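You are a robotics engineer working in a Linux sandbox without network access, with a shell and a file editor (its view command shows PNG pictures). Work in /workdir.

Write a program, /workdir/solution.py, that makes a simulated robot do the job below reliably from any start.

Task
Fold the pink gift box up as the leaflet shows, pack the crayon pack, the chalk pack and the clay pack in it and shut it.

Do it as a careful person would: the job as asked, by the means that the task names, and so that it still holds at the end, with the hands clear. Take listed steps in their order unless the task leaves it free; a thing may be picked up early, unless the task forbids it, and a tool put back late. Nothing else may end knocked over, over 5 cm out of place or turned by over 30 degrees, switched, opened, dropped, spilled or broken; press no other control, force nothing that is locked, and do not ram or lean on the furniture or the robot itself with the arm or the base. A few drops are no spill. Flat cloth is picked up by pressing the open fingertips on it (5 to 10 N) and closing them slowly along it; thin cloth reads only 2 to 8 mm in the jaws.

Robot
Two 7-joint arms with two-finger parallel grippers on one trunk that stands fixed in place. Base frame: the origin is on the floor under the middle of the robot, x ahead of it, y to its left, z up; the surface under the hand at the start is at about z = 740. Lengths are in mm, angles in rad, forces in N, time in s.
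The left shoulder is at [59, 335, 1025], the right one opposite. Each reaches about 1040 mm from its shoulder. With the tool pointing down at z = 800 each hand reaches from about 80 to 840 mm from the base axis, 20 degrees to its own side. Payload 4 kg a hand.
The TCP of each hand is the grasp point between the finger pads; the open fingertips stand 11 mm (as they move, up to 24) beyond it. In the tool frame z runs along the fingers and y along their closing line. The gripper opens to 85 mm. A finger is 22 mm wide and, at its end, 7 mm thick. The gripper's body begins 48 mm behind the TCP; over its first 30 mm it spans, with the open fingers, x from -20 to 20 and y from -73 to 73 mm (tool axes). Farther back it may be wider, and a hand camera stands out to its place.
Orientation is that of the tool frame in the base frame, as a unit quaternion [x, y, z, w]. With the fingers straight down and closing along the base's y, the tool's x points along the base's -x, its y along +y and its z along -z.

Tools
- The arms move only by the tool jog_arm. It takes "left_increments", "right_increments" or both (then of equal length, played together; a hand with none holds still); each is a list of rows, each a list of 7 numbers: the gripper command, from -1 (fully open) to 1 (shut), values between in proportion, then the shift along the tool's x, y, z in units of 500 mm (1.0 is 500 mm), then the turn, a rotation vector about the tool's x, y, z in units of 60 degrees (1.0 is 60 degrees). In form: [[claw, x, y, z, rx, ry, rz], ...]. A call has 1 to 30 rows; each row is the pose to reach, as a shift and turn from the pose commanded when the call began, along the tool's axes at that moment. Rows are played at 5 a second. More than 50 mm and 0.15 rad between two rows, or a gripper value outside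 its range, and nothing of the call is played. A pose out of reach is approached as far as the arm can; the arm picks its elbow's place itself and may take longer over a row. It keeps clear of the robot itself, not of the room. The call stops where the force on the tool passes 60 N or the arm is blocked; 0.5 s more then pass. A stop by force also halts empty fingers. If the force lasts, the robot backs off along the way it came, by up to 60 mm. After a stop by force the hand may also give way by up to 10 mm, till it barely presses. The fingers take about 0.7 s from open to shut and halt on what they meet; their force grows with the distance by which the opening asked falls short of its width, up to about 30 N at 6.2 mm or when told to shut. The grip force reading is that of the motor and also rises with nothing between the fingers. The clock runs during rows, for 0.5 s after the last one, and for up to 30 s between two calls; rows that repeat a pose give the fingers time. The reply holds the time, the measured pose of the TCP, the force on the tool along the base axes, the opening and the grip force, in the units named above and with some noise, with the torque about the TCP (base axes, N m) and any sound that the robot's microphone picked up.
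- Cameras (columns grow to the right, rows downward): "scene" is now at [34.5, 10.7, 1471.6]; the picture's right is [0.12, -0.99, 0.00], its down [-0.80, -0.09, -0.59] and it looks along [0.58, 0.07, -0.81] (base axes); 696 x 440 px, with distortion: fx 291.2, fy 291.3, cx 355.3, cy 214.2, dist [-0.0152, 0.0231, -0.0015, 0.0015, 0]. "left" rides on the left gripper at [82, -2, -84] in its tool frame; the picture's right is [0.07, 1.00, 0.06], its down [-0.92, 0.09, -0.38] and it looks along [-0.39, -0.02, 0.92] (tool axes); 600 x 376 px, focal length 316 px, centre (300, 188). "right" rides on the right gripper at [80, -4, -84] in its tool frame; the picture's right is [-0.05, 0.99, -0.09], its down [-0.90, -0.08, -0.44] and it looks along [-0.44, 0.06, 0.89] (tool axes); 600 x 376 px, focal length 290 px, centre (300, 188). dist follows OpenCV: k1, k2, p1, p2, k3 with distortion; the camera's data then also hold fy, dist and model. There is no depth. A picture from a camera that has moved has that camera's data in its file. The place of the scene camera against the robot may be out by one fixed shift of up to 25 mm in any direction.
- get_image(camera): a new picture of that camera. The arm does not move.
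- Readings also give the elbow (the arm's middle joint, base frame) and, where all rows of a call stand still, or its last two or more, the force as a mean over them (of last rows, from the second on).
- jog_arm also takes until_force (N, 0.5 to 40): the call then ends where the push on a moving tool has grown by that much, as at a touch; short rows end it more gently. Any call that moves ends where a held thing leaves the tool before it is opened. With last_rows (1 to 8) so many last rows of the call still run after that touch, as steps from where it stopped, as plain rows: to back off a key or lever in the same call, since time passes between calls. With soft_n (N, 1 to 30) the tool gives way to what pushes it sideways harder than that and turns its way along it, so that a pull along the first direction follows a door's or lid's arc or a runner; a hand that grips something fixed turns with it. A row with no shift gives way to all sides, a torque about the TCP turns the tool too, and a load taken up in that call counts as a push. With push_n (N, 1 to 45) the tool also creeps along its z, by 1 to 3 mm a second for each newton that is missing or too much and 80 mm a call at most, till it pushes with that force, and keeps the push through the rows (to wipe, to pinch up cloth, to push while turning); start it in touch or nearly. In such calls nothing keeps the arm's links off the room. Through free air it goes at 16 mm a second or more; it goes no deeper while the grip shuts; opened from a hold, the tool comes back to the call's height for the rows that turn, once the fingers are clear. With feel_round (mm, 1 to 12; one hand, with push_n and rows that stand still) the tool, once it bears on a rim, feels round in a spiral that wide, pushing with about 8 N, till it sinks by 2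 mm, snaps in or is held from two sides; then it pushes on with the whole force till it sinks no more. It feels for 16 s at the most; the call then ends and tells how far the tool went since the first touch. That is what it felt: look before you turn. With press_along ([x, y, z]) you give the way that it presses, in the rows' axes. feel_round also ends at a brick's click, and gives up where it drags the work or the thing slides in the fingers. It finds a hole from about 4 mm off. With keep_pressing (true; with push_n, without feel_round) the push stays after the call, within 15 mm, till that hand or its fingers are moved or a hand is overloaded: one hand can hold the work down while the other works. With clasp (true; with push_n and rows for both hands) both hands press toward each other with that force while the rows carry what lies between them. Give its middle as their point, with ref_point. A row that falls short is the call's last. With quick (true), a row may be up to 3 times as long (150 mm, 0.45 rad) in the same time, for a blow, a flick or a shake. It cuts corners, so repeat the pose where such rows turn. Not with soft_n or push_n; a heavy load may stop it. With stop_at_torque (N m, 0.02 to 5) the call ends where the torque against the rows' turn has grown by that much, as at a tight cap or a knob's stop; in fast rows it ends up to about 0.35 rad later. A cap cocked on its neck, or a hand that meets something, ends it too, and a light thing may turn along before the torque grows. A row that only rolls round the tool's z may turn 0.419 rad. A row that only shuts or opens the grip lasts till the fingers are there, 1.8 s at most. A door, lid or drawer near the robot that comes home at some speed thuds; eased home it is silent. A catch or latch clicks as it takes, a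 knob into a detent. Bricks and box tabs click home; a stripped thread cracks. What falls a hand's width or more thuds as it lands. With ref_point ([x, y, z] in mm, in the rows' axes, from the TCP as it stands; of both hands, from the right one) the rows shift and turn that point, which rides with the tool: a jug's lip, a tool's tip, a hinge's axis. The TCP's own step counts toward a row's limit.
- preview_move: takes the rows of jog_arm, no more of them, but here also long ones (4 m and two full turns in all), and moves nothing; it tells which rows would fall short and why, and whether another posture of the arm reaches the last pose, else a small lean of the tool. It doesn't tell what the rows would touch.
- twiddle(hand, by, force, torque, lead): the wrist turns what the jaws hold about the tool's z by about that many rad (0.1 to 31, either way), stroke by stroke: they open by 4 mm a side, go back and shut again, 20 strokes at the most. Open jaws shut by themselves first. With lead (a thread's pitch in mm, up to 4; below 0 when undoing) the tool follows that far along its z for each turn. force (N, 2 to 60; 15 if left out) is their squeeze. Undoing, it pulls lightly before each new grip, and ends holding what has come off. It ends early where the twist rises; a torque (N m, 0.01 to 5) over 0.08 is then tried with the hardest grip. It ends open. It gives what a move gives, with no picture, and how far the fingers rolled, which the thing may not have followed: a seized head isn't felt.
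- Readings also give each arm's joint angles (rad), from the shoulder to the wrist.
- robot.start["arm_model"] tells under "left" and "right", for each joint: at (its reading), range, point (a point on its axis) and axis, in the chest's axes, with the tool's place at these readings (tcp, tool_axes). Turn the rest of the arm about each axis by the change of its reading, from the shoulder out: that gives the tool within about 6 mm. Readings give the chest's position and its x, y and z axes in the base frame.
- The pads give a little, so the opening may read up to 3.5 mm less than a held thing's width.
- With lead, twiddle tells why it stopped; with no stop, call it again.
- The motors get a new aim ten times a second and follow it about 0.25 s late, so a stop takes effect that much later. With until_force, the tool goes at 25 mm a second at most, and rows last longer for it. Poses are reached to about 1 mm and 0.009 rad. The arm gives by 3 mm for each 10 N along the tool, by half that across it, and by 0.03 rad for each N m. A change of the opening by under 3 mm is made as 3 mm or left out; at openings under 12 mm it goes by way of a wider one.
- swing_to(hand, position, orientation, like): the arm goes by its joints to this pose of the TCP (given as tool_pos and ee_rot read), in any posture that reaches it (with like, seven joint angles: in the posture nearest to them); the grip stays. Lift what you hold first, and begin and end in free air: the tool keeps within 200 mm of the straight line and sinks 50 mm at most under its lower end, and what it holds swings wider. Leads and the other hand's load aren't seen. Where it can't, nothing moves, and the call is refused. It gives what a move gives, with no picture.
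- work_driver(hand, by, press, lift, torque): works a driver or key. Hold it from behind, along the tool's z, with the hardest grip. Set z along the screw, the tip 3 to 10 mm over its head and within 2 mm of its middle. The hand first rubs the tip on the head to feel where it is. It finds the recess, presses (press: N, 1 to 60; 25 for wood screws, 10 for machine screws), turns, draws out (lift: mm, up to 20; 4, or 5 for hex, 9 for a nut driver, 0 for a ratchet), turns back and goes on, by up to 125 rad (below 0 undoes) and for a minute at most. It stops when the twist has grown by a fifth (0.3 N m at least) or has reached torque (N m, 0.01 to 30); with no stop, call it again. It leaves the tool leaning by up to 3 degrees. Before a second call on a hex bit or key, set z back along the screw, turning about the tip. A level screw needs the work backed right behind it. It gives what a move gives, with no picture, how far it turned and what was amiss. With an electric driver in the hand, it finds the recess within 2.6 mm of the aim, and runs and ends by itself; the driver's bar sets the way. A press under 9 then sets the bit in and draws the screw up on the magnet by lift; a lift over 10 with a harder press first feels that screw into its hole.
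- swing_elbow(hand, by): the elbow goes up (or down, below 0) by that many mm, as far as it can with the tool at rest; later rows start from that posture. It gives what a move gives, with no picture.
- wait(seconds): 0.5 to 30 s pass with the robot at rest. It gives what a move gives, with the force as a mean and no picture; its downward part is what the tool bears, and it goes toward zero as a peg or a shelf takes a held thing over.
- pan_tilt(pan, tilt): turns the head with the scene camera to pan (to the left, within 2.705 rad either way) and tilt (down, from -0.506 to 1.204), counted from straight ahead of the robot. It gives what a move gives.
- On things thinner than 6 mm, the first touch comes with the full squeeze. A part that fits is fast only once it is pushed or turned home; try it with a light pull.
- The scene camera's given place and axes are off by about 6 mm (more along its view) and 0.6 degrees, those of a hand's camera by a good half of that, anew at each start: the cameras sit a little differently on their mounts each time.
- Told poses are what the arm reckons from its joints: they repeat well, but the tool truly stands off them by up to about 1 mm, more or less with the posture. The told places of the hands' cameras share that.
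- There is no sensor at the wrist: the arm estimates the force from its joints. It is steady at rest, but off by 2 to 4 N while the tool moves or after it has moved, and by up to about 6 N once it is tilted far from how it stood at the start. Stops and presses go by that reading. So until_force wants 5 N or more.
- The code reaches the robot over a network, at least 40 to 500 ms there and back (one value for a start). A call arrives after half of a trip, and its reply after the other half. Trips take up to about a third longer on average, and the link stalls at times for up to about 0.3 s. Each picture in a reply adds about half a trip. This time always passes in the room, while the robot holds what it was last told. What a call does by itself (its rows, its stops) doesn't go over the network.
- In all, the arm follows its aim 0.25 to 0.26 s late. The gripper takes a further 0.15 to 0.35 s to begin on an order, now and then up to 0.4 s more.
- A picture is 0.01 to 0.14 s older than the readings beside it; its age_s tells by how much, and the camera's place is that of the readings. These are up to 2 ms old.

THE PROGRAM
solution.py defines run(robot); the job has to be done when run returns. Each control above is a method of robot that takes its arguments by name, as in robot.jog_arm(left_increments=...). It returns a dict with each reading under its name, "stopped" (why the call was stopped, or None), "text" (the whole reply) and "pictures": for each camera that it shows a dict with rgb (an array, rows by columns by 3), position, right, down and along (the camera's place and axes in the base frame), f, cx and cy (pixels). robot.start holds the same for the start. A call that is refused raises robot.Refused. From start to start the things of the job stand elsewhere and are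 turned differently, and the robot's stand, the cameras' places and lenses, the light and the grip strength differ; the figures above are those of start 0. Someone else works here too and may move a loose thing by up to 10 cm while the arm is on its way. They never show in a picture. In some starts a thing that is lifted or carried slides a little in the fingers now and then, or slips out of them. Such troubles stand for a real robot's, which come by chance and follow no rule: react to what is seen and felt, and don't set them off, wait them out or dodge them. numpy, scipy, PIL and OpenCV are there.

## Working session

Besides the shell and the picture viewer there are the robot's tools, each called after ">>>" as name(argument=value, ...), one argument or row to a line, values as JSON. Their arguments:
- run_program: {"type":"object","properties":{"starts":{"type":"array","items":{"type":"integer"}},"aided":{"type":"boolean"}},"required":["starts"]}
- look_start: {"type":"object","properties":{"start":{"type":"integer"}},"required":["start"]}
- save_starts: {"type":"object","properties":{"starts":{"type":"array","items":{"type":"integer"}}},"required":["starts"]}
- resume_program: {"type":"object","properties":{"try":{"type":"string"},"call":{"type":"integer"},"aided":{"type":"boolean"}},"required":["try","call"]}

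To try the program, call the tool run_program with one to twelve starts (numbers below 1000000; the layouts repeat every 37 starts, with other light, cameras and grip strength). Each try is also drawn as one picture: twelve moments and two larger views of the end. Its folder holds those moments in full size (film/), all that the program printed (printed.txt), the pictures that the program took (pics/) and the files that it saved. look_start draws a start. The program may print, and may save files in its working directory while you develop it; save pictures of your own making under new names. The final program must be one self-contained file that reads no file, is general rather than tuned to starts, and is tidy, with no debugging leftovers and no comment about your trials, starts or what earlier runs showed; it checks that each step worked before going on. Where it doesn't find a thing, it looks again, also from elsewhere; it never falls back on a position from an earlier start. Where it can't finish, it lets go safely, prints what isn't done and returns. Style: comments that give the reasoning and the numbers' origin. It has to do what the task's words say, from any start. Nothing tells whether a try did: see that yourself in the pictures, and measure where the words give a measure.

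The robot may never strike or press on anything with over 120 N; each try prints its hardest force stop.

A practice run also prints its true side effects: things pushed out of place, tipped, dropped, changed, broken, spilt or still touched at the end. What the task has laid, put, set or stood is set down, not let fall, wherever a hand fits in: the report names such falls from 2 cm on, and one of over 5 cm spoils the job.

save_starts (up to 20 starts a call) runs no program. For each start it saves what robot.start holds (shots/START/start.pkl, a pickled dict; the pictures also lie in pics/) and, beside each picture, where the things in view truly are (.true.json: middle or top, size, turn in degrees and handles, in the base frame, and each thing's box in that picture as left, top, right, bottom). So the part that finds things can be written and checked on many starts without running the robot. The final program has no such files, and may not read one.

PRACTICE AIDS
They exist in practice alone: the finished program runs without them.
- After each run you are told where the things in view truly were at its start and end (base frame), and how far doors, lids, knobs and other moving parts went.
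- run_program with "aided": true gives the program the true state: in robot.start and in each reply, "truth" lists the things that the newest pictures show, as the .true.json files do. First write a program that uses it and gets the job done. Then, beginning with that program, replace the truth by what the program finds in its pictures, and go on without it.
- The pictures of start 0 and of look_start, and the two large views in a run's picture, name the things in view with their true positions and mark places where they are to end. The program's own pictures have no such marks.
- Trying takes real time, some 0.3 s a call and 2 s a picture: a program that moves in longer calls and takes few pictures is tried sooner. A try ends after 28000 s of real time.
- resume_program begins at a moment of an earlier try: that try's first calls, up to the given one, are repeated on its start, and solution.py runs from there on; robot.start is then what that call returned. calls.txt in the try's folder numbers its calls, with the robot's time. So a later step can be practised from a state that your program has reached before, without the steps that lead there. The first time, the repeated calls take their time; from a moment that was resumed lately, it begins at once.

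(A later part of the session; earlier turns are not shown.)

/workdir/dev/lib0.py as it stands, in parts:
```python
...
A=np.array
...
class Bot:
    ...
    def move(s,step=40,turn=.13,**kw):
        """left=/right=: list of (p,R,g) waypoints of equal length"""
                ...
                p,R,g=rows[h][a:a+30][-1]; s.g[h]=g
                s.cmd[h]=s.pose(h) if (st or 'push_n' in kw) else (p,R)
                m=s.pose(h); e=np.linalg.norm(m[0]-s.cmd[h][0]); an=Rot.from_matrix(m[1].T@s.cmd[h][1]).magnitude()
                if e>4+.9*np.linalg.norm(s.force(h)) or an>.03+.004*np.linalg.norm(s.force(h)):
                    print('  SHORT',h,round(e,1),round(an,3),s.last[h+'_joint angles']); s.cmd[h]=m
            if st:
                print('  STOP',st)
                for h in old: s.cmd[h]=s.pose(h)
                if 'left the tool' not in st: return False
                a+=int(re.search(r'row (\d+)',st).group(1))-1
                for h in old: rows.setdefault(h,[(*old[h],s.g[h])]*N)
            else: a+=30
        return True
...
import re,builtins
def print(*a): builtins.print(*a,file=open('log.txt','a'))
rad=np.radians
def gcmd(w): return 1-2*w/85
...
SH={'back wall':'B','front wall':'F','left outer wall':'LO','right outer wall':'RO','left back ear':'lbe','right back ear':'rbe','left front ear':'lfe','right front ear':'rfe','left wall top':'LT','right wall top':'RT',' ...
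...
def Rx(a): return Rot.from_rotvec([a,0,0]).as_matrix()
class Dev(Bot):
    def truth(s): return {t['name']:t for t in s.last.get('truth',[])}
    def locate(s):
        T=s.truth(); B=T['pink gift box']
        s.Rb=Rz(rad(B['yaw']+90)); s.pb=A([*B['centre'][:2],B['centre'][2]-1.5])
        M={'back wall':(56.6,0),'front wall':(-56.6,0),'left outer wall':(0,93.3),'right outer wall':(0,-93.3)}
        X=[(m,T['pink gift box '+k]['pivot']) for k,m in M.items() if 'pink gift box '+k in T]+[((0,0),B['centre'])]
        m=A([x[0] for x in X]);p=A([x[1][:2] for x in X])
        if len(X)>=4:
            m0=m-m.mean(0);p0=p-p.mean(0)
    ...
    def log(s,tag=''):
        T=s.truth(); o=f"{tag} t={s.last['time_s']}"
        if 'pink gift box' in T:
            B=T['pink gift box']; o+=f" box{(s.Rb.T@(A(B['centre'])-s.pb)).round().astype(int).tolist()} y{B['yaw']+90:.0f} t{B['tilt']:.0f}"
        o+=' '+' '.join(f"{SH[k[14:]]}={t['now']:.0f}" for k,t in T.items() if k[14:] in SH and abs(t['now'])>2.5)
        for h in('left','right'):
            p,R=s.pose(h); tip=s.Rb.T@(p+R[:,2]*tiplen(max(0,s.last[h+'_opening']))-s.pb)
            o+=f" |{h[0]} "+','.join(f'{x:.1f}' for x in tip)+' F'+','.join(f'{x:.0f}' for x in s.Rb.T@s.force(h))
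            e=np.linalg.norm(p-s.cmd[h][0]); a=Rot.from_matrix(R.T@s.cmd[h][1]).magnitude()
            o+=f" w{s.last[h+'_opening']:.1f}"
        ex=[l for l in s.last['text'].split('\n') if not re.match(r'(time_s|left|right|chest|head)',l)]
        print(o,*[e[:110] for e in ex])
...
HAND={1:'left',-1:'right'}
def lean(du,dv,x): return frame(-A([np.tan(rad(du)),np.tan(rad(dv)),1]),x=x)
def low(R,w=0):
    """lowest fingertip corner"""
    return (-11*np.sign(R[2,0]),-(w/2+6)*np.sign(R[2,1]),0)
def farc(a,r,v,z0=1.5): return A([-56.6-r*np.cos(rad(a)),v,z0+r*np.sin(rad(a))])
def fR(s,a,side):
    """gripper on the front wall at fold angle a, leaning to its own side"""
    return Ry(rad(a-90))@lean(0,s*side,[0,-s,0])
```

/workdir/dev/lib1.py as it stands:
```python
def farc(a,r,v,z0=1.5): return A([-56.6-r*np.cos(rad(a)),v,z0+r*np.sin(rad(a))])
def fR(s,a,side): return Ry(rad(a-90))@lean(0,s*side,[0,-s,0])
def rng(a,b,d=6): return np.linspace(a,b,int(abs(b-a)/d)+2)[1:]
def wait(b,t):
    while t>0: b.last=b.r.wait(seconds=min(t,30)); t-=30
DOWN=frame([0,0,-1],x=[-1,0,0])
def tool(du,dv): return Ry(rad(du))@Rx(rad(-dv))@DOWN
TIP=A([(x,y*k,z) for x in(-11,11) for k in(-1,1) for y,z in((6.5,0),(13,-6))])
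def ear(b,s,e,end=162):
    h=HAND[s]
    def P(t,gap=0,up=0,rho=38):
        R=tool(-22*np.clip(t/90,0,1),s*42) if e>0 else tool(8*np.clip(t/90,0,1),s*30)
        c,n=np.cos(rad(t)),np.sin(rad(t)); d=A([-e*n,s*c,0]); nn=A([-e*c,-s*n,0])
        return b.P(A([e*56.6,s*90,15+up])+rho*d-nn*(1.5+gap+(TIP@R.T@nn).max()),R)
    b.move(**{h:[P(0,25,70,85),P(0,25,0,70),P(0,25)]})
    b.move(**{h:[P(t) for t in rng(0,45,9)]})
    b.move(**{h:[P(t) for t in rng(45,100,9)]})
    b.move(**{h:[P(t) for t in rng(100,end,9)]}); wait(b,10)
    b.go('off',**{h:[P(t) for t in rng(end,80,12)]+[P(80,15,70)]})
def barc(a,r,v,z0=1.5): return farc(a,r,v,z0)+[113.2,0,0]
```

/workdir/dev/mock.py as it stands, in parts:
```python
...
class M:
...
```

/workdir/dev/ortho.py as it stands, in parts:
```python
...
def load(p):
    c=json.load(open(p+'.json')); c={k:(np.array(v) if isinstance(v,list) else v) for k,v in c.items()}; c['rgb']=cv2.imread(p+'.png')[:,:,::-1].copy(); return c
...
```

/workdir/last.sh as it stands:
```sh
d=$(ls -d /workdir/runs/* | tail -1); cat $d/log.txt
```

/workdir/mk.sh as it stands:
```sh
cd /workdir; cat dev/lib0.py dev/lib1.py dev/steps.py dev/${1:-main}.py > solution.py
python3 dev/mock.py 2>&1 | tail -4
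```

View /workdir/v/a.png

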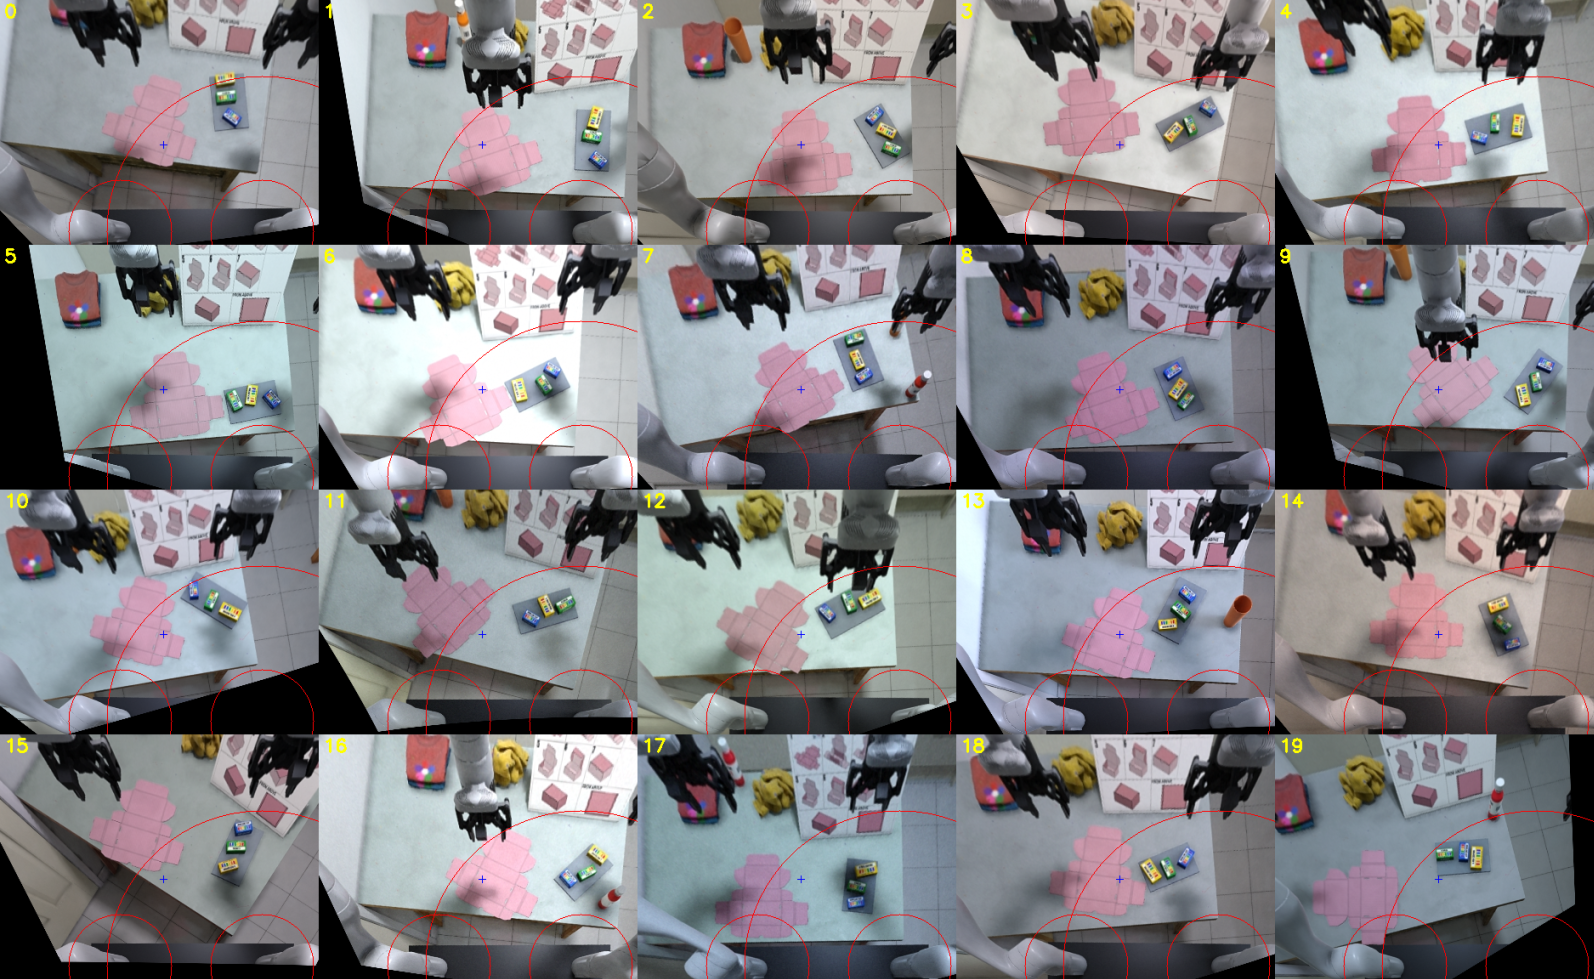

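```bash
cd /workdir
python3 - <<'E'
s=open('dev/lib0.py').read()
s=s.replace("""        ex=[l for l""","""        o+=' E'+','.join(f'{x:.0f}' for x in s.last['left_elbow'][1:])
        ex=[l for l""")
s=s.replace("""for k,t in T.items() if k[14:] in SH and abs(t['now'])>2.5)""","""for k,t in T.items() if k[14:] in SH and abs(t['now']-s.seen.get(k,0))>1.5)
        s.seen.update({k:t['now'] for k,t in T.items() if k[14:] in SH and abs(t['now']-s.seen.get(k,0))>1.5})""")
s=s.replace("class Dev(Bot):","class Dev(Bot):\n    seen={}").replace("f'{x:.1f}' for x in tip","f'{x:.0f}' for x in tip").replace("""f"{tag} t={s.last['time_s']}\"""","""f"{tag} {s.last['time_s']:.0f}s\"""")
open('dev/lib0.py','w').write(s)
s=open('dev/lib1.py').read()
s=s.replace("def ear(b,s,e,end=162):","def ear(b,s,e,end=162,V=90,Z=15):").replace("A([e*56.6,s*90,15+up])","A([e*56.6,s*V,Z+up])")
s=s.replace("""P(0,25,0,70),P(0,25)]})""","""P(0,25,0,70),P(0,25)]}); elbow(b,h)""").replace("rng(45,100,9)]})","rng(45,100,9)]}); elbow(b,h)")
s+='''def elbow(b,h):
    if h=='left' and b.last['left_elbow'][1]>480:
        e=b.last['left_elbow']; b.last=b.r.swing_elbow(hand=h,by=150); print('  elbow',e,b.last['left_elbow'],b.last['time_s'],b.last['stopped'])
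'''
open('dev/lib1.py','w').write(s)
E
cat > dev/steps.py <<'E'
def walls(b):
    w=60; loc=(0,w/2,0); V=25; L=170.8; SL=35; RG=28
    RV=lambda t:fR(1,90-t,0)
    H=lean(35,-45,[0,1,0]); hold=lambda z,v=0:b.P([86,v,z],H,0,low(H))
    b.move(left=[b.P([-125,100,150],RV(7),w,loc)],right=[hold(150,-120)])
    b.move(left=[b.P([-122,V,10],RV(15),w,loc)],right=[hold(20)])
    b.move(left=[b.P([-122,V,0],RV(15),w,loc)],right=[hold(-17)],step=4)
    b.go('push',left=[b.P(barc(0,L-9,V,0),RV(15),w,loc)],step=5)
    b.go('lift',left=[b.P(barc(a,L-9,V,1.5),RV(15),w,loc) for a in rng(0,40,2.5)])
    b.go('rel',left=[b.P(barc(a,L+r,V,1),RV(15),w,loc) for a,r in((32,-7),(24,-5),(18,-3),(16,12))],step=8)
    b.go('in',left=[b.P([u,V,z],RV(15),w,loc) for u,z in((-125,30),(-125,4),(-99,4))],step=10)
    tip=lambda a,t:barc(a,L-9,V)+[18*np.tan(rad(t)),0,-18]
    b.go('up',left=[b.P(tip(a,15),RV(15),w,loc) for a in rng(8,50,3)])
    b.go('up',left=[b.P(tip(a,15*(90-a)/40),RV(15*(90-a)/40),w,loc) for a in rng(50,89,4)])
    def G(t,dz=0,a=None,w=0):
        a=max(90,t-10) if a is None else a
        return b.P(farc(a,RG,V)+[113.2*(1-np.cos(rad(t))),0,113.2*np.sin(rad(t))+dz],fR(1,a,SL),w)
    b.pb+=b.Rb[:,0]*3
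    b.move(left=[b.P(barc(90,114+RG,V)-[1.5,0,0],fR(1,90,SL*k/5),x,(0,x/2,0)) for k,x in enumerate((52,44,36,28,18,10))]+[G(90)]*3)
    b.move(left=[G(t,-7) for t in rng(90,97)])
    b.move(right=[hold(20),hold(40,-250)])
    def D(t,du,dz=0): p,R,g=G(t,dz); return p-b.Rb[:,0]*du,R,g
    b.go('over',left=[G(t,-6) for t in rng(97,122)]+[D(t,5*(t-122),-3) for t in rng(122,140,2)]+[D(146,90,-1)]); wait(b,10)
    b.move(left=[D(t,90*(t-120)/26) for t in rng(146,120)]+[G(t,-3) for t in rng(120,70)])
    b.go('back',left=[G(t,-3*t/70) for t in rng(70,0)])
    b.go('over',left=[G(0,-3,a) for a in rng(90,141)]); wait(b,10)
    b.go('back',left=[G(0,-5,a) for a in rng(141,91)])
def swap(b,s):
    G=lambda w,back=0,dz=0:b.P([-56.6,s*40,27+dz],fR(s,90,35),w,(0,0,back))
    h=HAND[s]; o=HAND[-s]
    b.go('take',**{h:[G(24,110),G(24,50),G(24)]+[G(0)]*4+[G(0,0,-5)]}); letgo(b,o)
def letgo(b,o):
    p,R=b.cmd[o]; b.go('let',**{o:[(p+[0,0,4],R,gcmd(24))]*3+[(p-R[:,2]*70,R,gcmd(24))]})
def nudge(b,s):
    h=HAND[s]; R=tool(25,45*s)
    b.move(**{h:[b.P([20,s*190,90],R),b.P([115,s*190,60],R),b.P([105,s*70,25],R)]})
    b.go('nudge',**{h:[b.P([66,s*70,25],R)]},step=10)
    b.go('off',**{h:[b.P([90,s*70,25],R),b.P([100,s*200,60],R)]},step=20)
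def side(b,s,pv):
    h=HAND[s]; o=HAND[-s]; w=42
    def P(v,z,t,w=w,f=1,U=0): return b.P([U,s*v,z],tool(-6,s*t),w,(0,f*s*w/2,0))
    def Q(v,z,t,w,y,d,U=0): return b.P([U,s*v,z],tool(-6,s*t),w,(0,-s*(w/2+y),-d))
    go=lambda tag,W,**k:b.go(tag,**{h:W},**k)
    arc=lambda a,r,dv=0,dz=0:(93.3+r*np.cos(rad(a))+dv,1+r*np.sin(rad(a))+dz)
    p0,R0=b.cmd[o]; piv=b.pb+b.Rb@A([0,-s*pv,1.5])
    def T(t): M=b.Rb@Rx(rad(s*t))@b.Rb.T; return (piv+M@(p0-piv),M@R0,1)
    go('to',[Q(240,70,40,0,13,16),Q(235,28,40,0,13,16)])
    b.go('tilt',**{o:[T(t) for t in rng(0,9,2)]})
    go('',[Q(*arc(13.5,119),40,0,13,16)],step=10)
    b.go('flat',**{o:[T(t) for t in rng(9,0,2)]})
    go('',[Q(*arc(a,119),40,0,13,16) for a in rng(13,50,6)])
    go('up',[Q(*arc(a,107),40-(a-50)*15/40,0,13,6) for a in rng(50,90,6)])
    go('',[Q(94,107-x/6,25,x,13,6) for x in (8,16,24,32,42,42)])
    go('r2',[P(v,z,25,42,-1) for v,z in((90,96),(80,91),(70,85),(60,75),(58,61))],step=7)
    go('r3',[P(96,36,18),P(96,30,10),P(96,26,0),P(95.5,7,0)],step=5)
    go('c12',[P(95.5,7,0,x) for x in(36,36,30,30,24,24,24,18,18,18,12.2,12.2,12.2)])
    go('c0',[P(90,7,0,0,0)]*4)
    go('open',[P(95.5,7,0,x) for x in(12.2,12.2,12.2,16,16,16)]+[P(90,7,0,24,0)]*3)
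    go('',[P(90,75,0,24,0)]+[P(90,75,0,0,0)]*4+[P(90,66,0,0,0)])
    go('press',[P(90,49,0,0,0)],step=3)
    go('up',[P(90,75,0,0,0)])
def holdside(b,s):
    P=lambda z,w:b.P([-10,s*90,z],tool(-6,0),w)
    b.go('hold',**{HAND[s]:[P(75,26)]*3+[P(35,26)]+[P(35,0)]*4+[P(32,0)]})
def ears(b,s):
    ear(b,s,-1,158); b.move(**{HAND[s]:[b.P([0,s*200,80],tool(0,s*42))]}); ear(b,s,1,164)
E
cat > dev/main.py <<'E'
def run(robot):
    b=Dev(robot); b.locate(); z=b.pb[2]
    walls(b); b.locate(); b.pb[2]=z
    ears(b,-1); swap(b,-1); ears(b,1); nudge(b,1); side(b,1,120); holdside(b,1); letgo(b,'right'); side(b,-1,105)
E
cat dev/mock.py | head -30; sh mk.sh
```

```text
# dry run of solution.py against a robot that just follows (catches typos)
import pickle,json,sys,runpy,os,numpy as np
from scipy.spatial.transform import Rotation as Rot
class M:
    class Refused(Exception): pass
    def __init__(s):
        s.start=pickle.load(open('/workdir/shots/30/start.pkl','rb')); s.start['truth']=json.load(open('/workdir/shots/30/pics/000_scene.true.json'))['things']
        s.start.update(stopped=None,text=''); s.s=dict(s.start); s.n=0
    def jog_arm(s,**k):
        s.s=dict(s.s); s.n+=1
        for h in('left','right'):
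            if h+'_increments' in k:
                r=np.array(k[h+'_increments']); assert len(r)<=30 and abs(r[:,0]).max()<=1; r=r[-1]; R=Rot.from_quat(s.s[h+'_ee_rot'])
                s.s[h+'_tool_pos']=s.s[h+'_tool_pos']+R.apply(r[1:4]*500); s.s[h+'_ee_rot']=(R*Rot.from_rotvec(r[4:]*np.pi/3)).as_quat(); s.s[h+'_opening']=(1-r[0])*42.5
        return s.s
    def __getattr__(s,n): return lambda **k:s.s
os.chdir('/tmp'); m=M(); runpy.run_path('/workdir/solution.py')['run'](m); print('mock ok',m.n)
mock ok 76
```

>>> run_program(
  starts=[30],
  aided=true,
)

```text
start 30: the program ran to its end; ended at 253 s after 86 calls; force stops 0; side effects: pressed on panel door with the arm or base; picture: runs/041_start30/film.png
truly, at the start (base frame, mm): pink gift box middle [450.0, 192.0, 745.0], turned -92.0 degrees; crayon pack middle [746.0, -181.0, 758.0], turned 84.0 degrees; pink gift box inside top [454.0, 192.0, 746.0], turned -92.0 degrees; chalk pack middle [667.0, -203.0, 761.0], turned -95.0 degrees; clay pack middle [593.0, -215.0, 759.0], turned -42.0 degrees; orange paint bottle middle [447.0, -338.0, 806.0], turned -78.0 degrees; gift board middle [678.0, -205.0, 746.0], turned 104.0 degrees; pink gift box front wall middle [365.0, 195.0, 745.0], turned to 0.0 degrees (shut 90.0, open 0.0); pink gift box right inner wall middle [443.0, 5.0, 745.0], turned to 0.0 degrees (shut 90.0, open 0.0); pink gift box right outer wall middle [446.0, 69.0, 745.0], turned to -0.0 degrees (shut 90.0, open 0.0); pink gift box back wall middle [536.0, 189.0, 745.0], turned to -0.0 degrees (shut 90.0, open 0.0); pink gift box right front ear middle [362.0, 80.0, 745.0], turned to -0.0 degrees (shut 90.0, open 0.0); pink gift box right wall top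 middle [444.0, 37.0, 745.0], turned to 0.0 degrees (shut 90.0, open 0.0); pink gift box left outer wall middle [455.0, 314.0, 745.0], turned to -0.0 degrees (shut 90.0, open 0.0); pink gift box left front ear middle [371.0, 310.0, 745.0], turned to -0.0 degrees (shut 90.0, open 0.0); pink gift box right back ear middle [530.0, 74.0, 745.0], turned to 0.0 degrees (shut 90.0, open 0.0)
truly, at the end (base frame, mm): pink gift box middle [486.0, 231.0, 745.0], turned -15.0 degrees; crayon pack middle [746.0, -181.0, 758.0], turned 84.0 degrees; pink gift box inside top [487.0, 235.0, 746.0], turned -15.0 degrees; chalk pack middle [667.0, -203.0, 761.0], turned -95.0 degrees; clay pack middle [593.0, -215.0, 759.0], turned -42.0 degrees; pink gift box front wall middle [469.0, 166.0, 771.0], turned to 67.7 degrees (shut 90.0, open 0.0); pink gift box left lid wing middle [409.0, 345.0, 853.0], turned to 0.1 degrees (shut 90.0, open 0.0); pink gift box left front ear middle [390.0, 211.0, 780.0], turned to 93.4 degrees (shut 90.0, open 0.0); pink gift box lid middle [509.0, 318.0, 852.0], turned to -0.4 degrees (shut 90.0, open 0.0); pink gift box right front ear middle [561.0, 166.0, 780.0], turned to 93.0 degrees (shut 90.0, open 0.0); pink gift box back wall middle [503.0, 294.0, 772.0], turned to 72.8 degrees (shut 90.0, open 0.0); pink gift box left back ear middle [410.0, 293.0, 778.0], turned to 91.7 degrees (shut 90.0, open 0.0); pink gift box tuck flap middle [515.0, 342.0, 929.0], turned to -0.2 degrees (shut 90.0, open 0.0); pink gift box left outer wall middle [368.0, 262.0, 745.0], turned to 0.2 degrees (shut 90.0, open 0.0); pink gift box right outer wall middle [605.0, 200.0, 745.0], turned to 0.0 degrees (shut 90.0, open 0.0); pink gift box right back ear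 middle [582.0, 248.0, 778.0], turned to 92.8 degrees (shut 90.0, open 0.0)
truly, parts that move: pink gift box front wall turns from 90 (shut) to 0 (open) degrees: 0 at the start, -6.3 to 140.7 on the way, 67.7 at the end; pink gift box right inner wall turns from 90 (shut) to 0 (open) degrees: 0 at the start, 0 to 1.3 on the way, 1.3 at the end; pink gift box right outer wall turns from 90 (shut) to 0 (open) degrees: -0 at the start, -1.6 to 6.2 on the way, 0 at the end; pink gift box back wall turns from 90 (shut) to 0 (open) degrees: -0 at the start, -0 to 138.7 on the way, 72.8 at the end; pink gift box right front ear turns from 90 (shut) to 0 (open) degrees: -0 at the start, -9 to 156.5 on the way, 93 at the end; pink gift box right wall top turns from 90 (shut) to 0 (open) degrees: 0 at the start, 0 to 1.8 on the way, 0.9 at the end; pink gift box left outer wall turns from 90 (shut) to 0 (open) degrees: -0 at the start, -3.3 to 6.8 on the way, 0.2 at the end; pink gift box left front ear turns from 90 (shut) to 0 (open) degrees: -0 at the start, -9 to 157.8 on the way, 93.4 at the end
```

```bash
cd /workdir && sh last.sh | cut -c1-200
```

```text
push 11s box[1, 1, 2] y-2 t0  |l -82,25,9 F-8,-1,5 w62.4 |r 86,9,9 F-5,-6,25 w0.0 E243,1382
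lift 15s box[14, 1, 35] y-2 t36 B=35 F=6 RO=2 |l -43,26,113 F-8,-1,1 w62.4 |r 88,10,9 F-3,-6,25 w0.0 E222,1424
rel 19s box[4, 2, 10] y-2 t9 B=9 F=1 |l -90,25,59 F1,1,-1 w60.3 |r 88,10,9 F-2,-6,24 w0.0 E226,1416
in 21s box[4, 2, 10] y-2 t9 LO=2 |l -73,24,12 F-6,-0,1 w61.5 |r 88,10,9 F-2,-6,24 w0.0 E271,1382
up 25s box[22, 2, 44] y-3 t48 B=48 F=4 |l -15,25,115 F-2,2,0 w60.9 |r 88,10,9 F-2,-5,24 w0.0 E174,1407
up 28s box[57, 2, 58] y-3 t87 B=87 |l 83,25,145 F-3,-0,0 w60.9 |r 89,10,9 F-2,-5,24 w0.0 E139,1344
over 39s box[17, 3, 40] y-2 t142 F=-4 lid=3 LO=-3 B=139 |l 84,25,94 F6,-1,14 w3.3 |r 85,-241,49 F-2,-4,1 w0.0 E334,1151
back 57s box[1, 1, 2] y-2 t0 F=89 LO=0 B=70 |l -56,25,30 F2,-0,2 w3.3 |r 85,-241,49 F-2,-2,2 w0.0 E369,1349
over 60s box[0, 2, 2] y-2 t0 F=140 lfe=-4 B=52 rfe=-4 |l -35,26,20 F-1,1,8 w3.3 |r 85,-241,49 F-2,-1,2 w0.0 E326,1179
back 73s box[0, 2, 2] y-2 t0 F=91 lfe=-1 B=61 rfe=-1 |l -55,26,29 F-0,3,12 w3.3 |r 85,-241,49 F-2,-1,2 w0.0 E368,1344
off 99s box[0, 0, 2] y-2 t0 rfe=93 RO=0 |l -55,24,28 F-0,2,12 w3.3 |r -23,-123,86 F-1,-2,-1 w0.0 E367,1345
off 123s box[0, 0, 2] y-2 t0 rbe=93 B=72 |l -55,23,28 F-0,2,11 w3.3 |r 24,-122,85 F-2,-1,2 w0.0 E367,1344
take 129s box[0, -1, 2] y-2 t0  |l -56,23,28 F-1,2,11 w3.3 |r -57,-40,26 F-3,-3,11 w3.3 E368,1345
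let 131s box[0, 0, 2] y-2 t0  |l -55,63,82 F1,-0,-0 w24.0 |r -57,-40,26 F-4,-3,11 w3.3 E372,1377
  elbow [181.9, 694.2, 1198.0] [202.1, 647.0, 1262.9] 137.6 None
  elbow [285.0, 642.1, 1196.0] [295.1, 596.0, 1249.8] 144.4 None
off 160s box[0, 0, 2] y-2 t0 lfe=94 |l -24,123,85 F1,-1,-2 w0.0 |r -56,-39,26 F-3,-2,10 w2.7 E651,1232
  elbow [283.2, 685.9, 1039.8] [291.0, 673.8, 1098.2] 166.1 None
  elbow [177.1, 734.2, 1045.0] [177.1, 732.9, 1052.9] 172.3 stopped (left hand): the arm was blocked; the commanded pose is now the measured one
  STOP stopped in row 10 (left hand): the arm was blocked (upper arm on something outside); the commanded pose is now the measured one
off 189s box[0, 0, 2] y-2 t0 lbe=96 |l 20,91,35 F3,2,-1 w0.0 |r -57,-39,25 F-1,-0,3 w2.7 E731,1063 the left upper arm leant on something, up to 55 N hardest press of base, trunk or arm so far: 41 N st
nudge 194s box[-2, 1, 2] y-1 t0 lbe=92 B=89 lid=-1 |l 66,70,26 F2,1,0 w0.0 |r -57,-39,25 F-2,-2,1 w3.3 E631,1049 hardest press of base, trunk or arm so far: 41 N stops so far: 2
off 197s box[0, 0, 2] y-2 t0 B=80 |l 100,200,60 F1,-1,-2 w0.0 |r -56,-40,25 F0,-0,2 w2.7 E628,1054 hardest press of base, trunk or arm so far: 41 N stops so far: 2
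  STOP stopped in row 6 (left hand): the arm was blocked (upper arm on something outside); the commanded pose is now the measured one
to 199s box[0, 0, 2] y-2 t0  |l 13,231,49 F1,0,-1 w0.0 |r -57,-40,25 F-1,-1,2 w2.7 E735,1044 the left upper arm leant on something, up to 27 N hardest press of base, trunk or arm so far: 41 N stops so
tilt 201s box[0, -1, 20] y-2 t9 F=89 RO=6 RT=2 |l 13,230,49 F1,1,-1 w0.0 |r -56,-43,38 F-2,-1,2 w2.7 E735,1044 the left upper arm leant on something, up to 27 N hardest press of base, trunk or arm so 
  STOP stopped in row 5 (left hand): the arm was blocked (upper arm on something outside); the commanded pose is now the measured one
  STOP stopped in row 1 (left hand): the arm was blocked (upper arm on something outside); the commanded pose is now the measured one
flat 204s box[-1, -2, 20] y-2 t9  |l 8,212,27 F2,1,-0 w0.0 |r -57,-45,38 F-1,-1,1 w2.7 E737,1033 the left upper arm leant on something, up to 72 N hardest press of base, trunk or arm so far: 72 N stop
  STOP stopped in row 1 (left hand): the arm was blocked (upper arm on something outside); the commanded pose is now the measured one
  STOP stopped in row 1 (left hand): the arm was blocked (upper arm on something outside); the commanded pose is now the measured one
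up 206s box[-1, -2, 20] y-2 t9  |l 7,212,27 F2,1,-0 w0.0 |r -57,-45,38 F-1,-1,1 w2.7 E737,1033 the left upper arm leant on something, up to 72 N hardest press of base, trunk or arm so far: 72 N stops 
  STOP stopped in row 1 (left hand): the arm was blocked (upper arm on something outside); the commanded pose is now the measured one
  STOP stopped in row 1 (left hand): the arm was blocked (upper arm on something outside); the commanded pose is now the measured one
r2 208s box[0, -2, 20] y-2 t9 LI=3 LT=4 LO=7 |l 7,213,29 F2,2,-0 w41.7 |r -57,-45,38 F-1,-2,1 w2.7 E737,1033 the left upper arm leant on something, up to 72 N hardest press of base, trunk or arm so fa
  STOP stopped in row 2 (left hand): the arm was blocked (upper arm on something outside); the commanded pose is now the measured one
r3 210s box[0, -2, 20] y-2 t9  |l 7,213,29 F2,2,-0 w41.7 |r -57,-45,39 F-1,-2,1 w2.7 E737,1033 the left upper arm leant on something, up to 72 N hardest press of base, trunk or arm so far: 72 N stops 
  STOP stopped in row 1 (left hand): the arm was blocked (upper arm on something outside); the commanded pose is now the measured one
c12 211s box[0, -2, 21] y-2 t9  |l 7,213,28 F2,1,-1 w35.7 |r -57,-45,39 F-1,-2,1 w2.7 E737,1033 the left upper arm leant on something, up to 72 N hardest press of base, trunk or arm so far: 72 N stops
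  STOP stopped in row 1 (left hand): the arm was blocked (upper arm on something outside); the commanded pose is now the measured one
c0 212s box[-1, -2, 20] y-2 t9 LI=1 LT=1 LO=1 |l 7,212,27 F2,1,-0 w3.3 |r -57,-45,38 F-0,-1,2 w2.7 E737,1033 the left upper arm leant on something, up to 72 N hardest press of base, trunk or arm so fa
  STOP stopped in row 1 (left hand): the arm was blocked (upper arm on something outside); the commanded pose is now the measured one
open 213s box[0, -2, 20] y-2 t9  |l 7,211,27 F2,1,-0 w12.0 |r -57,-45,38 F-0,-1,2 w2.7 E737,1033 the left upper arm leant on something, up to 72 N hardest press of base, trunk or arm so far: 72 N stop
  STOP stopped in row 1 (left hand): the arm was blocked (upper arm on something outside); the commanded pose is now the measured one
  STOP stopped in row 1 (left hand): the arm was blocked (upper arm on something outside); the commanded pose is now the measured one
press 215s box[0, -2, 20] y-2 t9  |l 7,211,27 F2,1,-0 w0.0 |r -57,-45,38 F-0,-1,1 w2.7 E737,1033 the left upper arm leant on something, up to 72 N hardest press of base, trunk or arm so far: 72 N stop
  STOP stopped in row 1 (left hand): the arm was blocked (upper arm on something outside); the commanded pose is now the measured one
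up 216s box[0, -2, 20] y-2 t9  |l 7,211,28 F2,1,-0 w0.0 |r -57,-45,38 F-0,-1,2 w2.7 E737,1033 the left upper arm leant on something, up to 72 N hardest press of base, trunk or arm so far: 72 N stops s
  STOP stopped in row 1 (left hand): the arm was blocked (upper arm on something outside); the commanded pose is now the measured one
hold 217s box[0, -2, 20] y-2 t9 LO=4 |l 7,211,28 F2,2,-0 w24.3 |r -57,-45,38 F-1,-2,2 w2.7 E737,1033 the left upper arm leant on something, up to 72 N hardest press of base, trunk or arm so far: 72 N 
  STOP stopped in row 3 (left hand): the arm was blocked (upper arm on something outside); the commanded pose is now the measured one
let 219s box[-1, -23, 2] y-3 t0 F=84 RO=1 B=78 LO=0 |l 6,211,28 F2,1,-0 w26.1 |r -59,-45,43 F1,-1,2 w24.0 E737,1033 the left upper arm leant on something, up to 72 N hardest press of base, trunk or ar
  STOP stopped in row 2 (left hand): the arm was blocked (upper arm on something outside); the commanded pose is now the measured one
to 220s box[-1, -21, 2] y-1 t0 F=89 |l 6,211,28 F2,1,0 w26.1 |r -57,-45,43 F-1,-1,3 w3.3 E737,1033 the left upper arm leant on something, up to 74 N hardest press of base, trunk or arm so far: 73 N st
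  STOP stopped in row 1 (left hand): the arm was blocked (upper arm on something outside); the commanded pose is now the measured one
tilt 222s box[-2, -21, 2] y-1 t0  |l 6,210,28 F2,1,0 w0.0 |r -58,-45,43 F-1,-0,3 w3.3 E737,1033 the left upper arm leant on something, up to 72 N hardest press of base, trunk or arm so far: 73 N stops
  STOP stopped in row 1 (left hand): the arm was blocked (upper arm on something outside); the commanded pose is now the measured one
  STOP stopped in row 1 (left hand): the arm was blocked (upper arm on something outside); the commanded pose is now the measured one
flat 226s box[-2, -21, 2] y-1 t0 B=76 |l 6,210,28 F2,1,0 w0.0 |r -58,-45,43 F-2,-0,2 w3.3 E737,1033 the left upper arm leant on something, up to 72 N hardest press of base, trunk or arm so far: 73 N s
  STOP stopped in row 1 (left hand): the arm was blocked (upper arm on something outside); the commanded pose is now the measured one
  STOP stopped in row 1 (left hand): the arm was blocked (upper arm on something outside); the commanded pose is now the measured one
up 232s box[-2, -22, 2] y-1 t0  |l 6,210,29 F2,1,-0 w0.0 |r -58,-45,43 F-2,-1,2 w3.3 E737,1033 the left upper arm leant on something, up to 72 N hardest press of base, trunk or arm so far: 73 N stops 
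  STOP stopped in row 1 (left hand): the arm was blocked (upper arm on something outside); the commanded pose is now the measured one
  STOP stopped in row 5 (left hand): the arm was blocked (upper arm on something outside); the commanded pose is now the measured one
r2 237s box[3, -24, 2] y1 t0 F=84 |l 6,209,29 F2,0,0 w0.0 |r -47,-59,53 F-2,-1,1 w42.0 E737,1033 the left upper arm leant on something, up to 73 N hardest press of base, trunk or arm so far: 73 N stop
  STOP stopped in row 12 (left hand): the arm was blocked (upper arm on something outside); the commanded pose is now the measured one
r3 240s box[48, -24, 2] y22 t0 F=80 B=73 |l 5,209,29 F1,0,-0 w0.0 |r -7,-74,43 F-2,1,1 w42.0 E737,1033 the left upper arm leant on something, up to 75 N hardest press of base, trunk or arm so far: 74 
  STOP stopped in row 3 (left hand): the arm was blocked (upper arm on something outside); the commanded pose is now the measured one
c12 243s box[53, -26, 2] y23 t0 F=75 |l 6,209,29 F1,0,-0 w0.0 |r -7,-74,41 F-1,-1,1 w36.0 E737,1033 the left upper arm leant on something, up to 83 N hardest press of base, trunk or arm so far: 80 N s
  STOP stopped in row 3 (left hand): the arm was blocked (upper arm on something outside); the commanded pose is now the measured one
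c0 246s box[31, 38, 2] y75 t0 F=68 |l 6,209,29 F1,0,-1 w0.0 |r -6,-74,41 F-2,-0,2 w0.0 E737,1033 the left upper arm leant on something, up to 87 N hardest press of base, trunk or arm so far: 84 N stop
  STOP stopped in row 5 (left hand): the arm was blocked (upper arm on something outside); the commanded pose is now the measured one
open 248s box[31, 38, 2] y75 t0  |l 5,209,29 F1,0,-1 w0.0 |r -1,-88,8 F-2,1,2 w12.0 E737,1033 the left upper arm leant on something, up to 74 N hardest press of base, trunk or arm so far: 84 N stops s
  STOP stopped in row 2 (left hand): the arm was blocked (upper arm on something outside); the commanded pose is now the measured one
  STOP stopped in row 6 (left hand): the arm was blocked (upper arm on something outside); the commanded pose is now the measured one
press 252s box[31, 38, 2] y75 t0  |l 6,209,30 F1,-0,-1 w0.0 |r -1,-88,23 F-3,1,2 w0.0 E737,1033 the left upper arm leant on something, up to 72 N hardest press of base, trunk or arm so far: 84 N stops
  STOP stopped in row 2 (left hand): the arm was blocked (upper arm on something outside); the commanded pose is now the measured one
up 253s box[31, 38, 2] y75 t0  |l 6,209,30 F1,-1,-1 w0.0 |r 1,-87,28 F-0,-2,2 w0.0 E737,1033 the left upper arm leant on something, up to 75 N hardest press of base, trunk or arm so far: 84 N stops so
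```

```bash
cd /workdir
sed -i "s/if 'left the tool' not in st: return False/if 'left the tool' not in st:\n                    if 'until_force' in kw: return False\n                    s.log('ABORT'); raise SystemError(st)/" dev/lib0.py
cat > dev/kin.py <<'E'
import numpy as np,pickle
from scipy.spatial.transform import Rotation as Rot
A=np.array
ST=pickle.load(open('/workdir/shots/30/start.pkl','rb'))
def rot(a,t):
    K=A([[0,-a[2],a[1]],[a[2],0,-a[0]],[-a[1],a[0],0]]); return np.eye(3)+np.sin(t)*K+(1-np.cos(t))*K@K
class Arm:
    def __init__(s,h,st=ST):
        m=st['arm_model'][h]; c=A(st['chest position']); s.at=A(m['at']); s.rng=A(m['range']); s.pt=A(m['point'])+c; s.ax=A(m['axis']); s.ax/=np.linalg.norm(s.ax,axis=1)[:,None]
        s.tcp=A(m['tcp'])+c; s.R=Rot.from_matrix(A(m['tool_axes']).T).as_matrix(); s.s=1 if h=='left' else -1
    def fk(s,q):
        R=np.eye(3); t=np.zeros(3); P=[];X=[]
        for i in range(7):
            P.append(R@s.pt[i]+t); X.append(R@s.ax[i]); M=rot(s.ax[i],q[i]-s.at[i]); t=t+R@(s.pt[i]-M@s.pt[i]); R=R@M
        return R@s.tcp+t,R@s.R,A(P),A(X)
    def jac(s,q):
        p,R,P,X=s.fk(q); return p,R,np.vstack([np.cross(X,p-P).T/1000,X.T]),P
    def swivel(s,q):
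        P=s.fk(q)[2]; d=P[5]-P[1]; d/=np.linalg.norm(d); up=A([0,0,1.])-d*d[2]; up/=np.linalg.norm(up); e=P[3]-P[1]
        return np.arctan2(s.s*e@np.cross(up,d),e@up)
    def ik(s,p,R,q,psi=None,n=40):
        q=A(q,float)
        for _ in range(n):
            pp,RR,J,P=s.jac(q); e=np.r_[(p-pp)/1000,Rot.from_matrix(R@RR.T).as_rotvec()]
            if psi is not None:
                w=s.swivel(q); J=np.vstack([J,[(s.swivel(q+1e-5*np.eye(7)[i])-w)/1e-5 if i<4 else 0 for i in range(7)]]); e=np.r_[e,psi-w]
            if abs(e).max()<1e-4: return q,True
            d=J.T@np.linalg.solve(J@J.T+1e-5*np.eye(len(e)),e); q+=d*min(1,.4/abs(d).max())
        return q,False
wrap=lambda q:(A(q)+np.pi)%(2*np.pi)-np.pi
E
cat > /tmp/k.py <<'E'
import sys; sys.path.insert(0,'/workdir/dev')
from kin import *
exec(open('/workdir/dev/lib0.py').read().replace("def print(*a)","def pr(*a)")); exec(open('/workdir/dev/lib1.py').read())
a=Arm('left'); pb=A([450,192,743.])
for name,pt,R in [('fe0',[-70,128,15],tool(0,30)),('be0',[80,128,15],tool(0,42)),('be1',[30,60,15],tool(-22,42)),('nudge',[80,70,25],tool(25,45)),('sd0',[0,235,7],tool(-6,40)),('r2',[0,77,55],tool(-6,25)),('pinch',[0,90,7],tool(-6,0))]:
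    print(name); q=a.at
    for psi in (90,60,40,20,0,-20):
        q,ok=a.ik(pb+pt-R[:,2]*24,R,q,rad(psi)); print('  ',psi,ok,q.round(2),a.fk(q)[2][3].round())
E
python3 /tmp/k.py
```

```text
fe0
   90 True [-1.24  1.54 -1.58  2.14  1.2   1.16  2.32] [ 183.  732. 1042.]
   60 True [-1.19  1.17 -1.2   2.14  0.86  0.73  2.66] [ 193.  691. 1195.]
   40 True [-1.06  0.94 -0.89  2.14  0.39  0.53  3.13] [ 218.  628. 1276.]
   20 True [-0.81  0.77 -0.49  2.15 -0.29  0.52  3.82] [ 256.  544. 1330.]
   0 True [-0.44  0.69  0.02  2.17 -0.8   0.7   4.33] [ 300.  449. 1349.]
   -20 True [-0.07  0.75  0.55  2.18 -1.05  0.98  4.6 ] [ 348.  355. 1331.]
be0
   90 True [-1.05  1.62 -1.53  1.58  0.94  1.19  2.76] [ 258.  701. 1013.]
   60 True [-0.98  1.31 -1.1   1.58  0.44  0.93  3.14] [ 276.  672. 1140.]
   40 True [-0.86  1.13 -0.77  1.59  0.01  0.87  3.49] [ 302.  622. 1208.]
   20 True [-0.66  1.01 -0.4   1.59 -0.42  0.93  3.85] [ 335.  553. 1252.]
   0 True [-0.42  0.95  0.02  1.61 -0.77  1.09  4.12] [ 372.  473. 1268.]
   -20 True [-0.16  0.99  0.44  1.62 -1.04  1.32  4.31] [ 407.  393. 1254.]
be1
   90 True [-1.21  1.66 -1.46  2.13  1.43  0.75  2.48] [198. 726. 995.]
   60 True [-1.12  1.29 -1.09  2.13  0.92  0.27  2.91] [ 229.  695. 1147.]
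   40 True [-0.96  1.08 -0.79  2.14 -0.65  0.22  4.42] [ 264.  636. 1228.]
   20 True [-0.72  0.92 -0.42  2.15 -1.26  0.51  4.97] [ 307.  555. 1281.]
   0 True [-0.4   0.86  0.02  2.16 -1.43  0.84  5.09] [ 351.  460. 1300.]
   -20 True [-0.08  0.91  0.47  2.17 -1.53  1.18  5.12] [ 392.  363. 1282.]
nudge
   90 True [-0.79  1.65 -1.52  1.24  0.75  1.48  2.58] [348. 636. 999.]
   60 True [-0.73  1.4  -1.05  1.24  0.29  1.31  2.89] [ 363.  611. 1104.]
   40 True [-0.62  1.25 -0.72  1.25 -0.03  1.29  3.13] [ 380.  568. 1160.]
   20 True [-0.47  1.16 -0.36  1.26 -0.36  1.33  3.37] [ 400.  508. 1197.]
   0 True [-0.28  1.11  0.02  1.27 -0.66  1.45  3.58] [ 422.  439. 1210.]
   -20 True [-0.09  1.14  0.41  1.28 -0.92  1.62  3.74] [ 442.  369. 1198.]
sd0
   90 True [-1.38  1.62 -1.52  1.72  0.97  1.24  2.97] [ 127.  745. 1011.]
   60 True [-1.31  1.29 -1.1   1.72  0.51  0.95  3.35] [ 154.  722. 1146.]
   40 True [-1.18  1.1  -0.78  1.73  0.1   0.86  3.72] [ 196.  678. 1218.]
   20 True [-0.97  0.97 -0.41  1.74 -0.33  0.9   4.11] [ 250.  618. 1266.]
   0 True [-0.7   0.91  0.02  1.75 -0.69  1.05  4.42] [ 311.  548. 1283.]
   -20 True [-0.42  0.95  0.45  1.76 -0.96  1.27  4.65] [ 372.  476. 1267.]
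r2
   90 True [-1.    1.45 -1.68  2.08  1.29  1.17  2.1 ] [ 273.  688. 1082.]
   60 True [-0.99  1.08 -1.3   2.08  0.97  0.72  2.38] [ 253.  643. 1230.]
   40 True [-0.88  0.84 -0.99  2.09  0.5   0.5   2.83] [ 252.  574. 1309.]
   20 True [-0.62  0.65 -0.56  2.09 -0.27  0.46  3.57] [ 261.  483. 1361.]
   0 True [-0.21  0.57  0.02  2.11 -0.83  0.64  4.11] [ 280.  381. 1380.]
   -20 True [ 0.22  0.63  0.63  2.13 -1.11  0.93  4.38] [ 306.  280. 1362.]
pinch
   90 True [-0.66  1.48 -1.65  2.12  1.56  1.58  1.67] [ 384.  595. 1070.]
   60 True [-0.63  1.1  -1.27  2.12  1.4   1.07  1.74] [ 355.  558. 1220.]
   40 True [-0.51  0.87 -0.96  2.12  1.24  0.75  1.85] [ 333.  492. 1301.]
   20 True [-0.26  0.68 -0.54  2.13  0.9   0.45  2.15] [ 313.  403. 1353.]
   0 True [ 0.15  0.6   0.02  2.15 -0.    0.29  3.01] [ 296.  300. 1372.]
   -20 True [ 0.56  0.66  0.6   2.16 -0.89  0.45  3.88] [ 285.  196. 1354.]
```

```bash
cd /workdir && cat > dev/mock.py <<'E'
# dry run of solution.py against a kinematic robot (DLS IK)
import pickle,json,sys,runpy,os,numpy as np
sys.path.insert(0,'/workdir/dev')
from kin import *
GAIN=float(os.environ.get('GAIN',0)); MODE=os.environ.get('MODE','mid')
def step(a,q,p,R):
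    for it in range(12):
        pp,RR,J,P=a.jac(q); e=np.r_[(p-pp)/1000,Rot.from_matrix(R@RR.T).as_rotvec()]
        if it and abs(e).max()<3e-4: return q,0
        free=np.ones(7)
        for _ in range(4):
            Jf=J*free; Ji=Jf.T@np.linalg.inv(Jf@Jf.T+1e-4*np.eye(6)); d=Ji@e
            if GAIN and it==0: d+=(np.eye(7)-Ji@Jf)@(GAIN*free*((a.rng.mean(1) if MODE=='mid' else a.at)-q))
            bad=((q>=a.rng[:,1])&(d>0))|((q<=a.rng[:,0])&(d<0))
            if not bad.any(): break
            free[bad]=0
        q=np.clip(q+d*min(1,.2/abs(d).max()),*a.rng.T)
    return q,max(abs(e[:3]).max()*1000,abs(e[3:]).max()*100)
class M:
    class Refused(Exception): pass
    def __init__(s):
        s.start=pickle.load(open('/workdir/shots/30/start.pkl','rb')); s.start['truth']=json.load(open('/workdir/shots/30/pics/000_scene.true.json'))['things']
        s.start.update(stopped=None,text=''); s.s=dict(s.start); s.n=0; s.arm={h:Arm(h) for h in('left','right')}; s.q={h:s.arm[h].at for h in s.arm}; s.tr=[]
    def jog_arm(s,**k):
        s.s=dict(s.s); s.n+=1
        for h in('left','right'):
            if h+'_increments' in k:
                rows=np.array(k[h+'_increments']); assert len(rows)<=30 and abs(rows[:,0]).max()<=1; R0=Rot.from_quat(s.s[h+'_ee_rot']); p0=np.array(s.s[h+'_tool_pos'])
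                for r in rows:
                    p=p0+R0.apply(r[1:4]*500); R=R0*Rot.from_rotvec(r[4:]*np.pi/3); old=s.q[h]
                    s.q[h],e=step(s.arm[h],s.q[h],p,R.as_matrix()); E=s.arm[h].fk(s.q[h])[2]; s.tr.append((s.n,h,s.q[h],E,e,abs(s.q[h]-old).max()))
                s.s[h+'_tool_pos']=p; s.s[h+'_ee_rot']=R.as_quat(); s.s[h+'_opening']=(1-r[0])*42.5; s.s[h+'_elbow']=E[3].round().tolist(); s.s[h+'_joint angles']=s.q[h].round(2).tolist()
        return s.s
    def __getattr__(s,n): return lambda **k:s.s
if __name__=='__main__':
    os.chdir('/tmp'); open('log.txt','w'); m=M(); runpy.run_path(sys.argv[1] if len(sys.argv)>1 else '/workdir/solution.py')['run'](m)
    L=[t for t in m.tr if t[1]=='left']; t=max(L,key=lambda t:t[3][3,1]) if L else None
    print('mock ok',m.n,'short in calls',sorted({(t[0],t[1][0]) for t in m.tr if t[4]>1}),t and('max left elbow y',t[3][3,1].round(),'call',t[0]))
E
grep -o ' E[0-9]*,[0-9]*' runs/041_start30/log.txt | head -15 | tr -d '\n'; echo
for g in "0 mid" "0.02 mid" "0.1 mid" "0.05 home"; do set -- $g; GAIN=$1 MODE=$2 python3 dev/mock.py /workdir/runs/041_start30/solution.py 2>&1 | tail -1; grep -o ' E[0-9]*,[0-9]*' /tmp/log.txt | head -15 | tr -d '\n'; echo; done
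```

```text
 E243,1382 E222,1424 E226,1416 E271,1382 E174,1407 E139,1344 E334,1151 E369,1349 E326,1179 E368,1344 E367,1345 E367,1344 E368,1345 E372,1377 E651,1232
mock ok 76 short in calls [(2, 'l'), (3, 'l')] ('max left elbow y', np.float64(742.0), 'call', 45)
 E246,1381 E215,1423 E224,1416 E277,1381 E165,1403 E130,1340 E318,1146 E315,1339 E293,1163 E320,1335 E320,1335 E320,1335 E320,1335 E332,1368 E634,1256
mock ok 76 short in calls [(2, 'l'), (3, 'l'), (7, 'l')] ('max left elbow y', np.float64(742.0), 'call', 45)
 E241,1381 E253,1429 E240,1418 E244,1384 E242,1424 E242,1381 E400,1152 E523,1318 E451,1167 E539,1304 E539,1304 E539,1304 E539,1304 E544,1341 E638,1251
mock ok 76 short in calls [(2, 'l'), (3, 'l'), (7, 'l')] ('max left elbow y', np.float64(742.0), 'call', 45)
 E224,1381 E308,1431 E257,1419 E219,1383 E311,1426 E331,1378 E439,1137 E583,1278 E502,1140 E576,1279 E576,1279 E576,1279 E576,1279 E601,1301 E638,1251
mock ok 76 short in calls [(2, 'l'), (7, 'l')] ('max left elbow y', np.float64(742.0), 'call', 45)
 E247,1381 E234,1427 E233,1418 E267,1383 E216,1419 E224,1378 E396,1153 E483,1334 E407,1178 E485,1328 E485,1328 E485,1328 E485,1328 E472,1370 E605,1287
```

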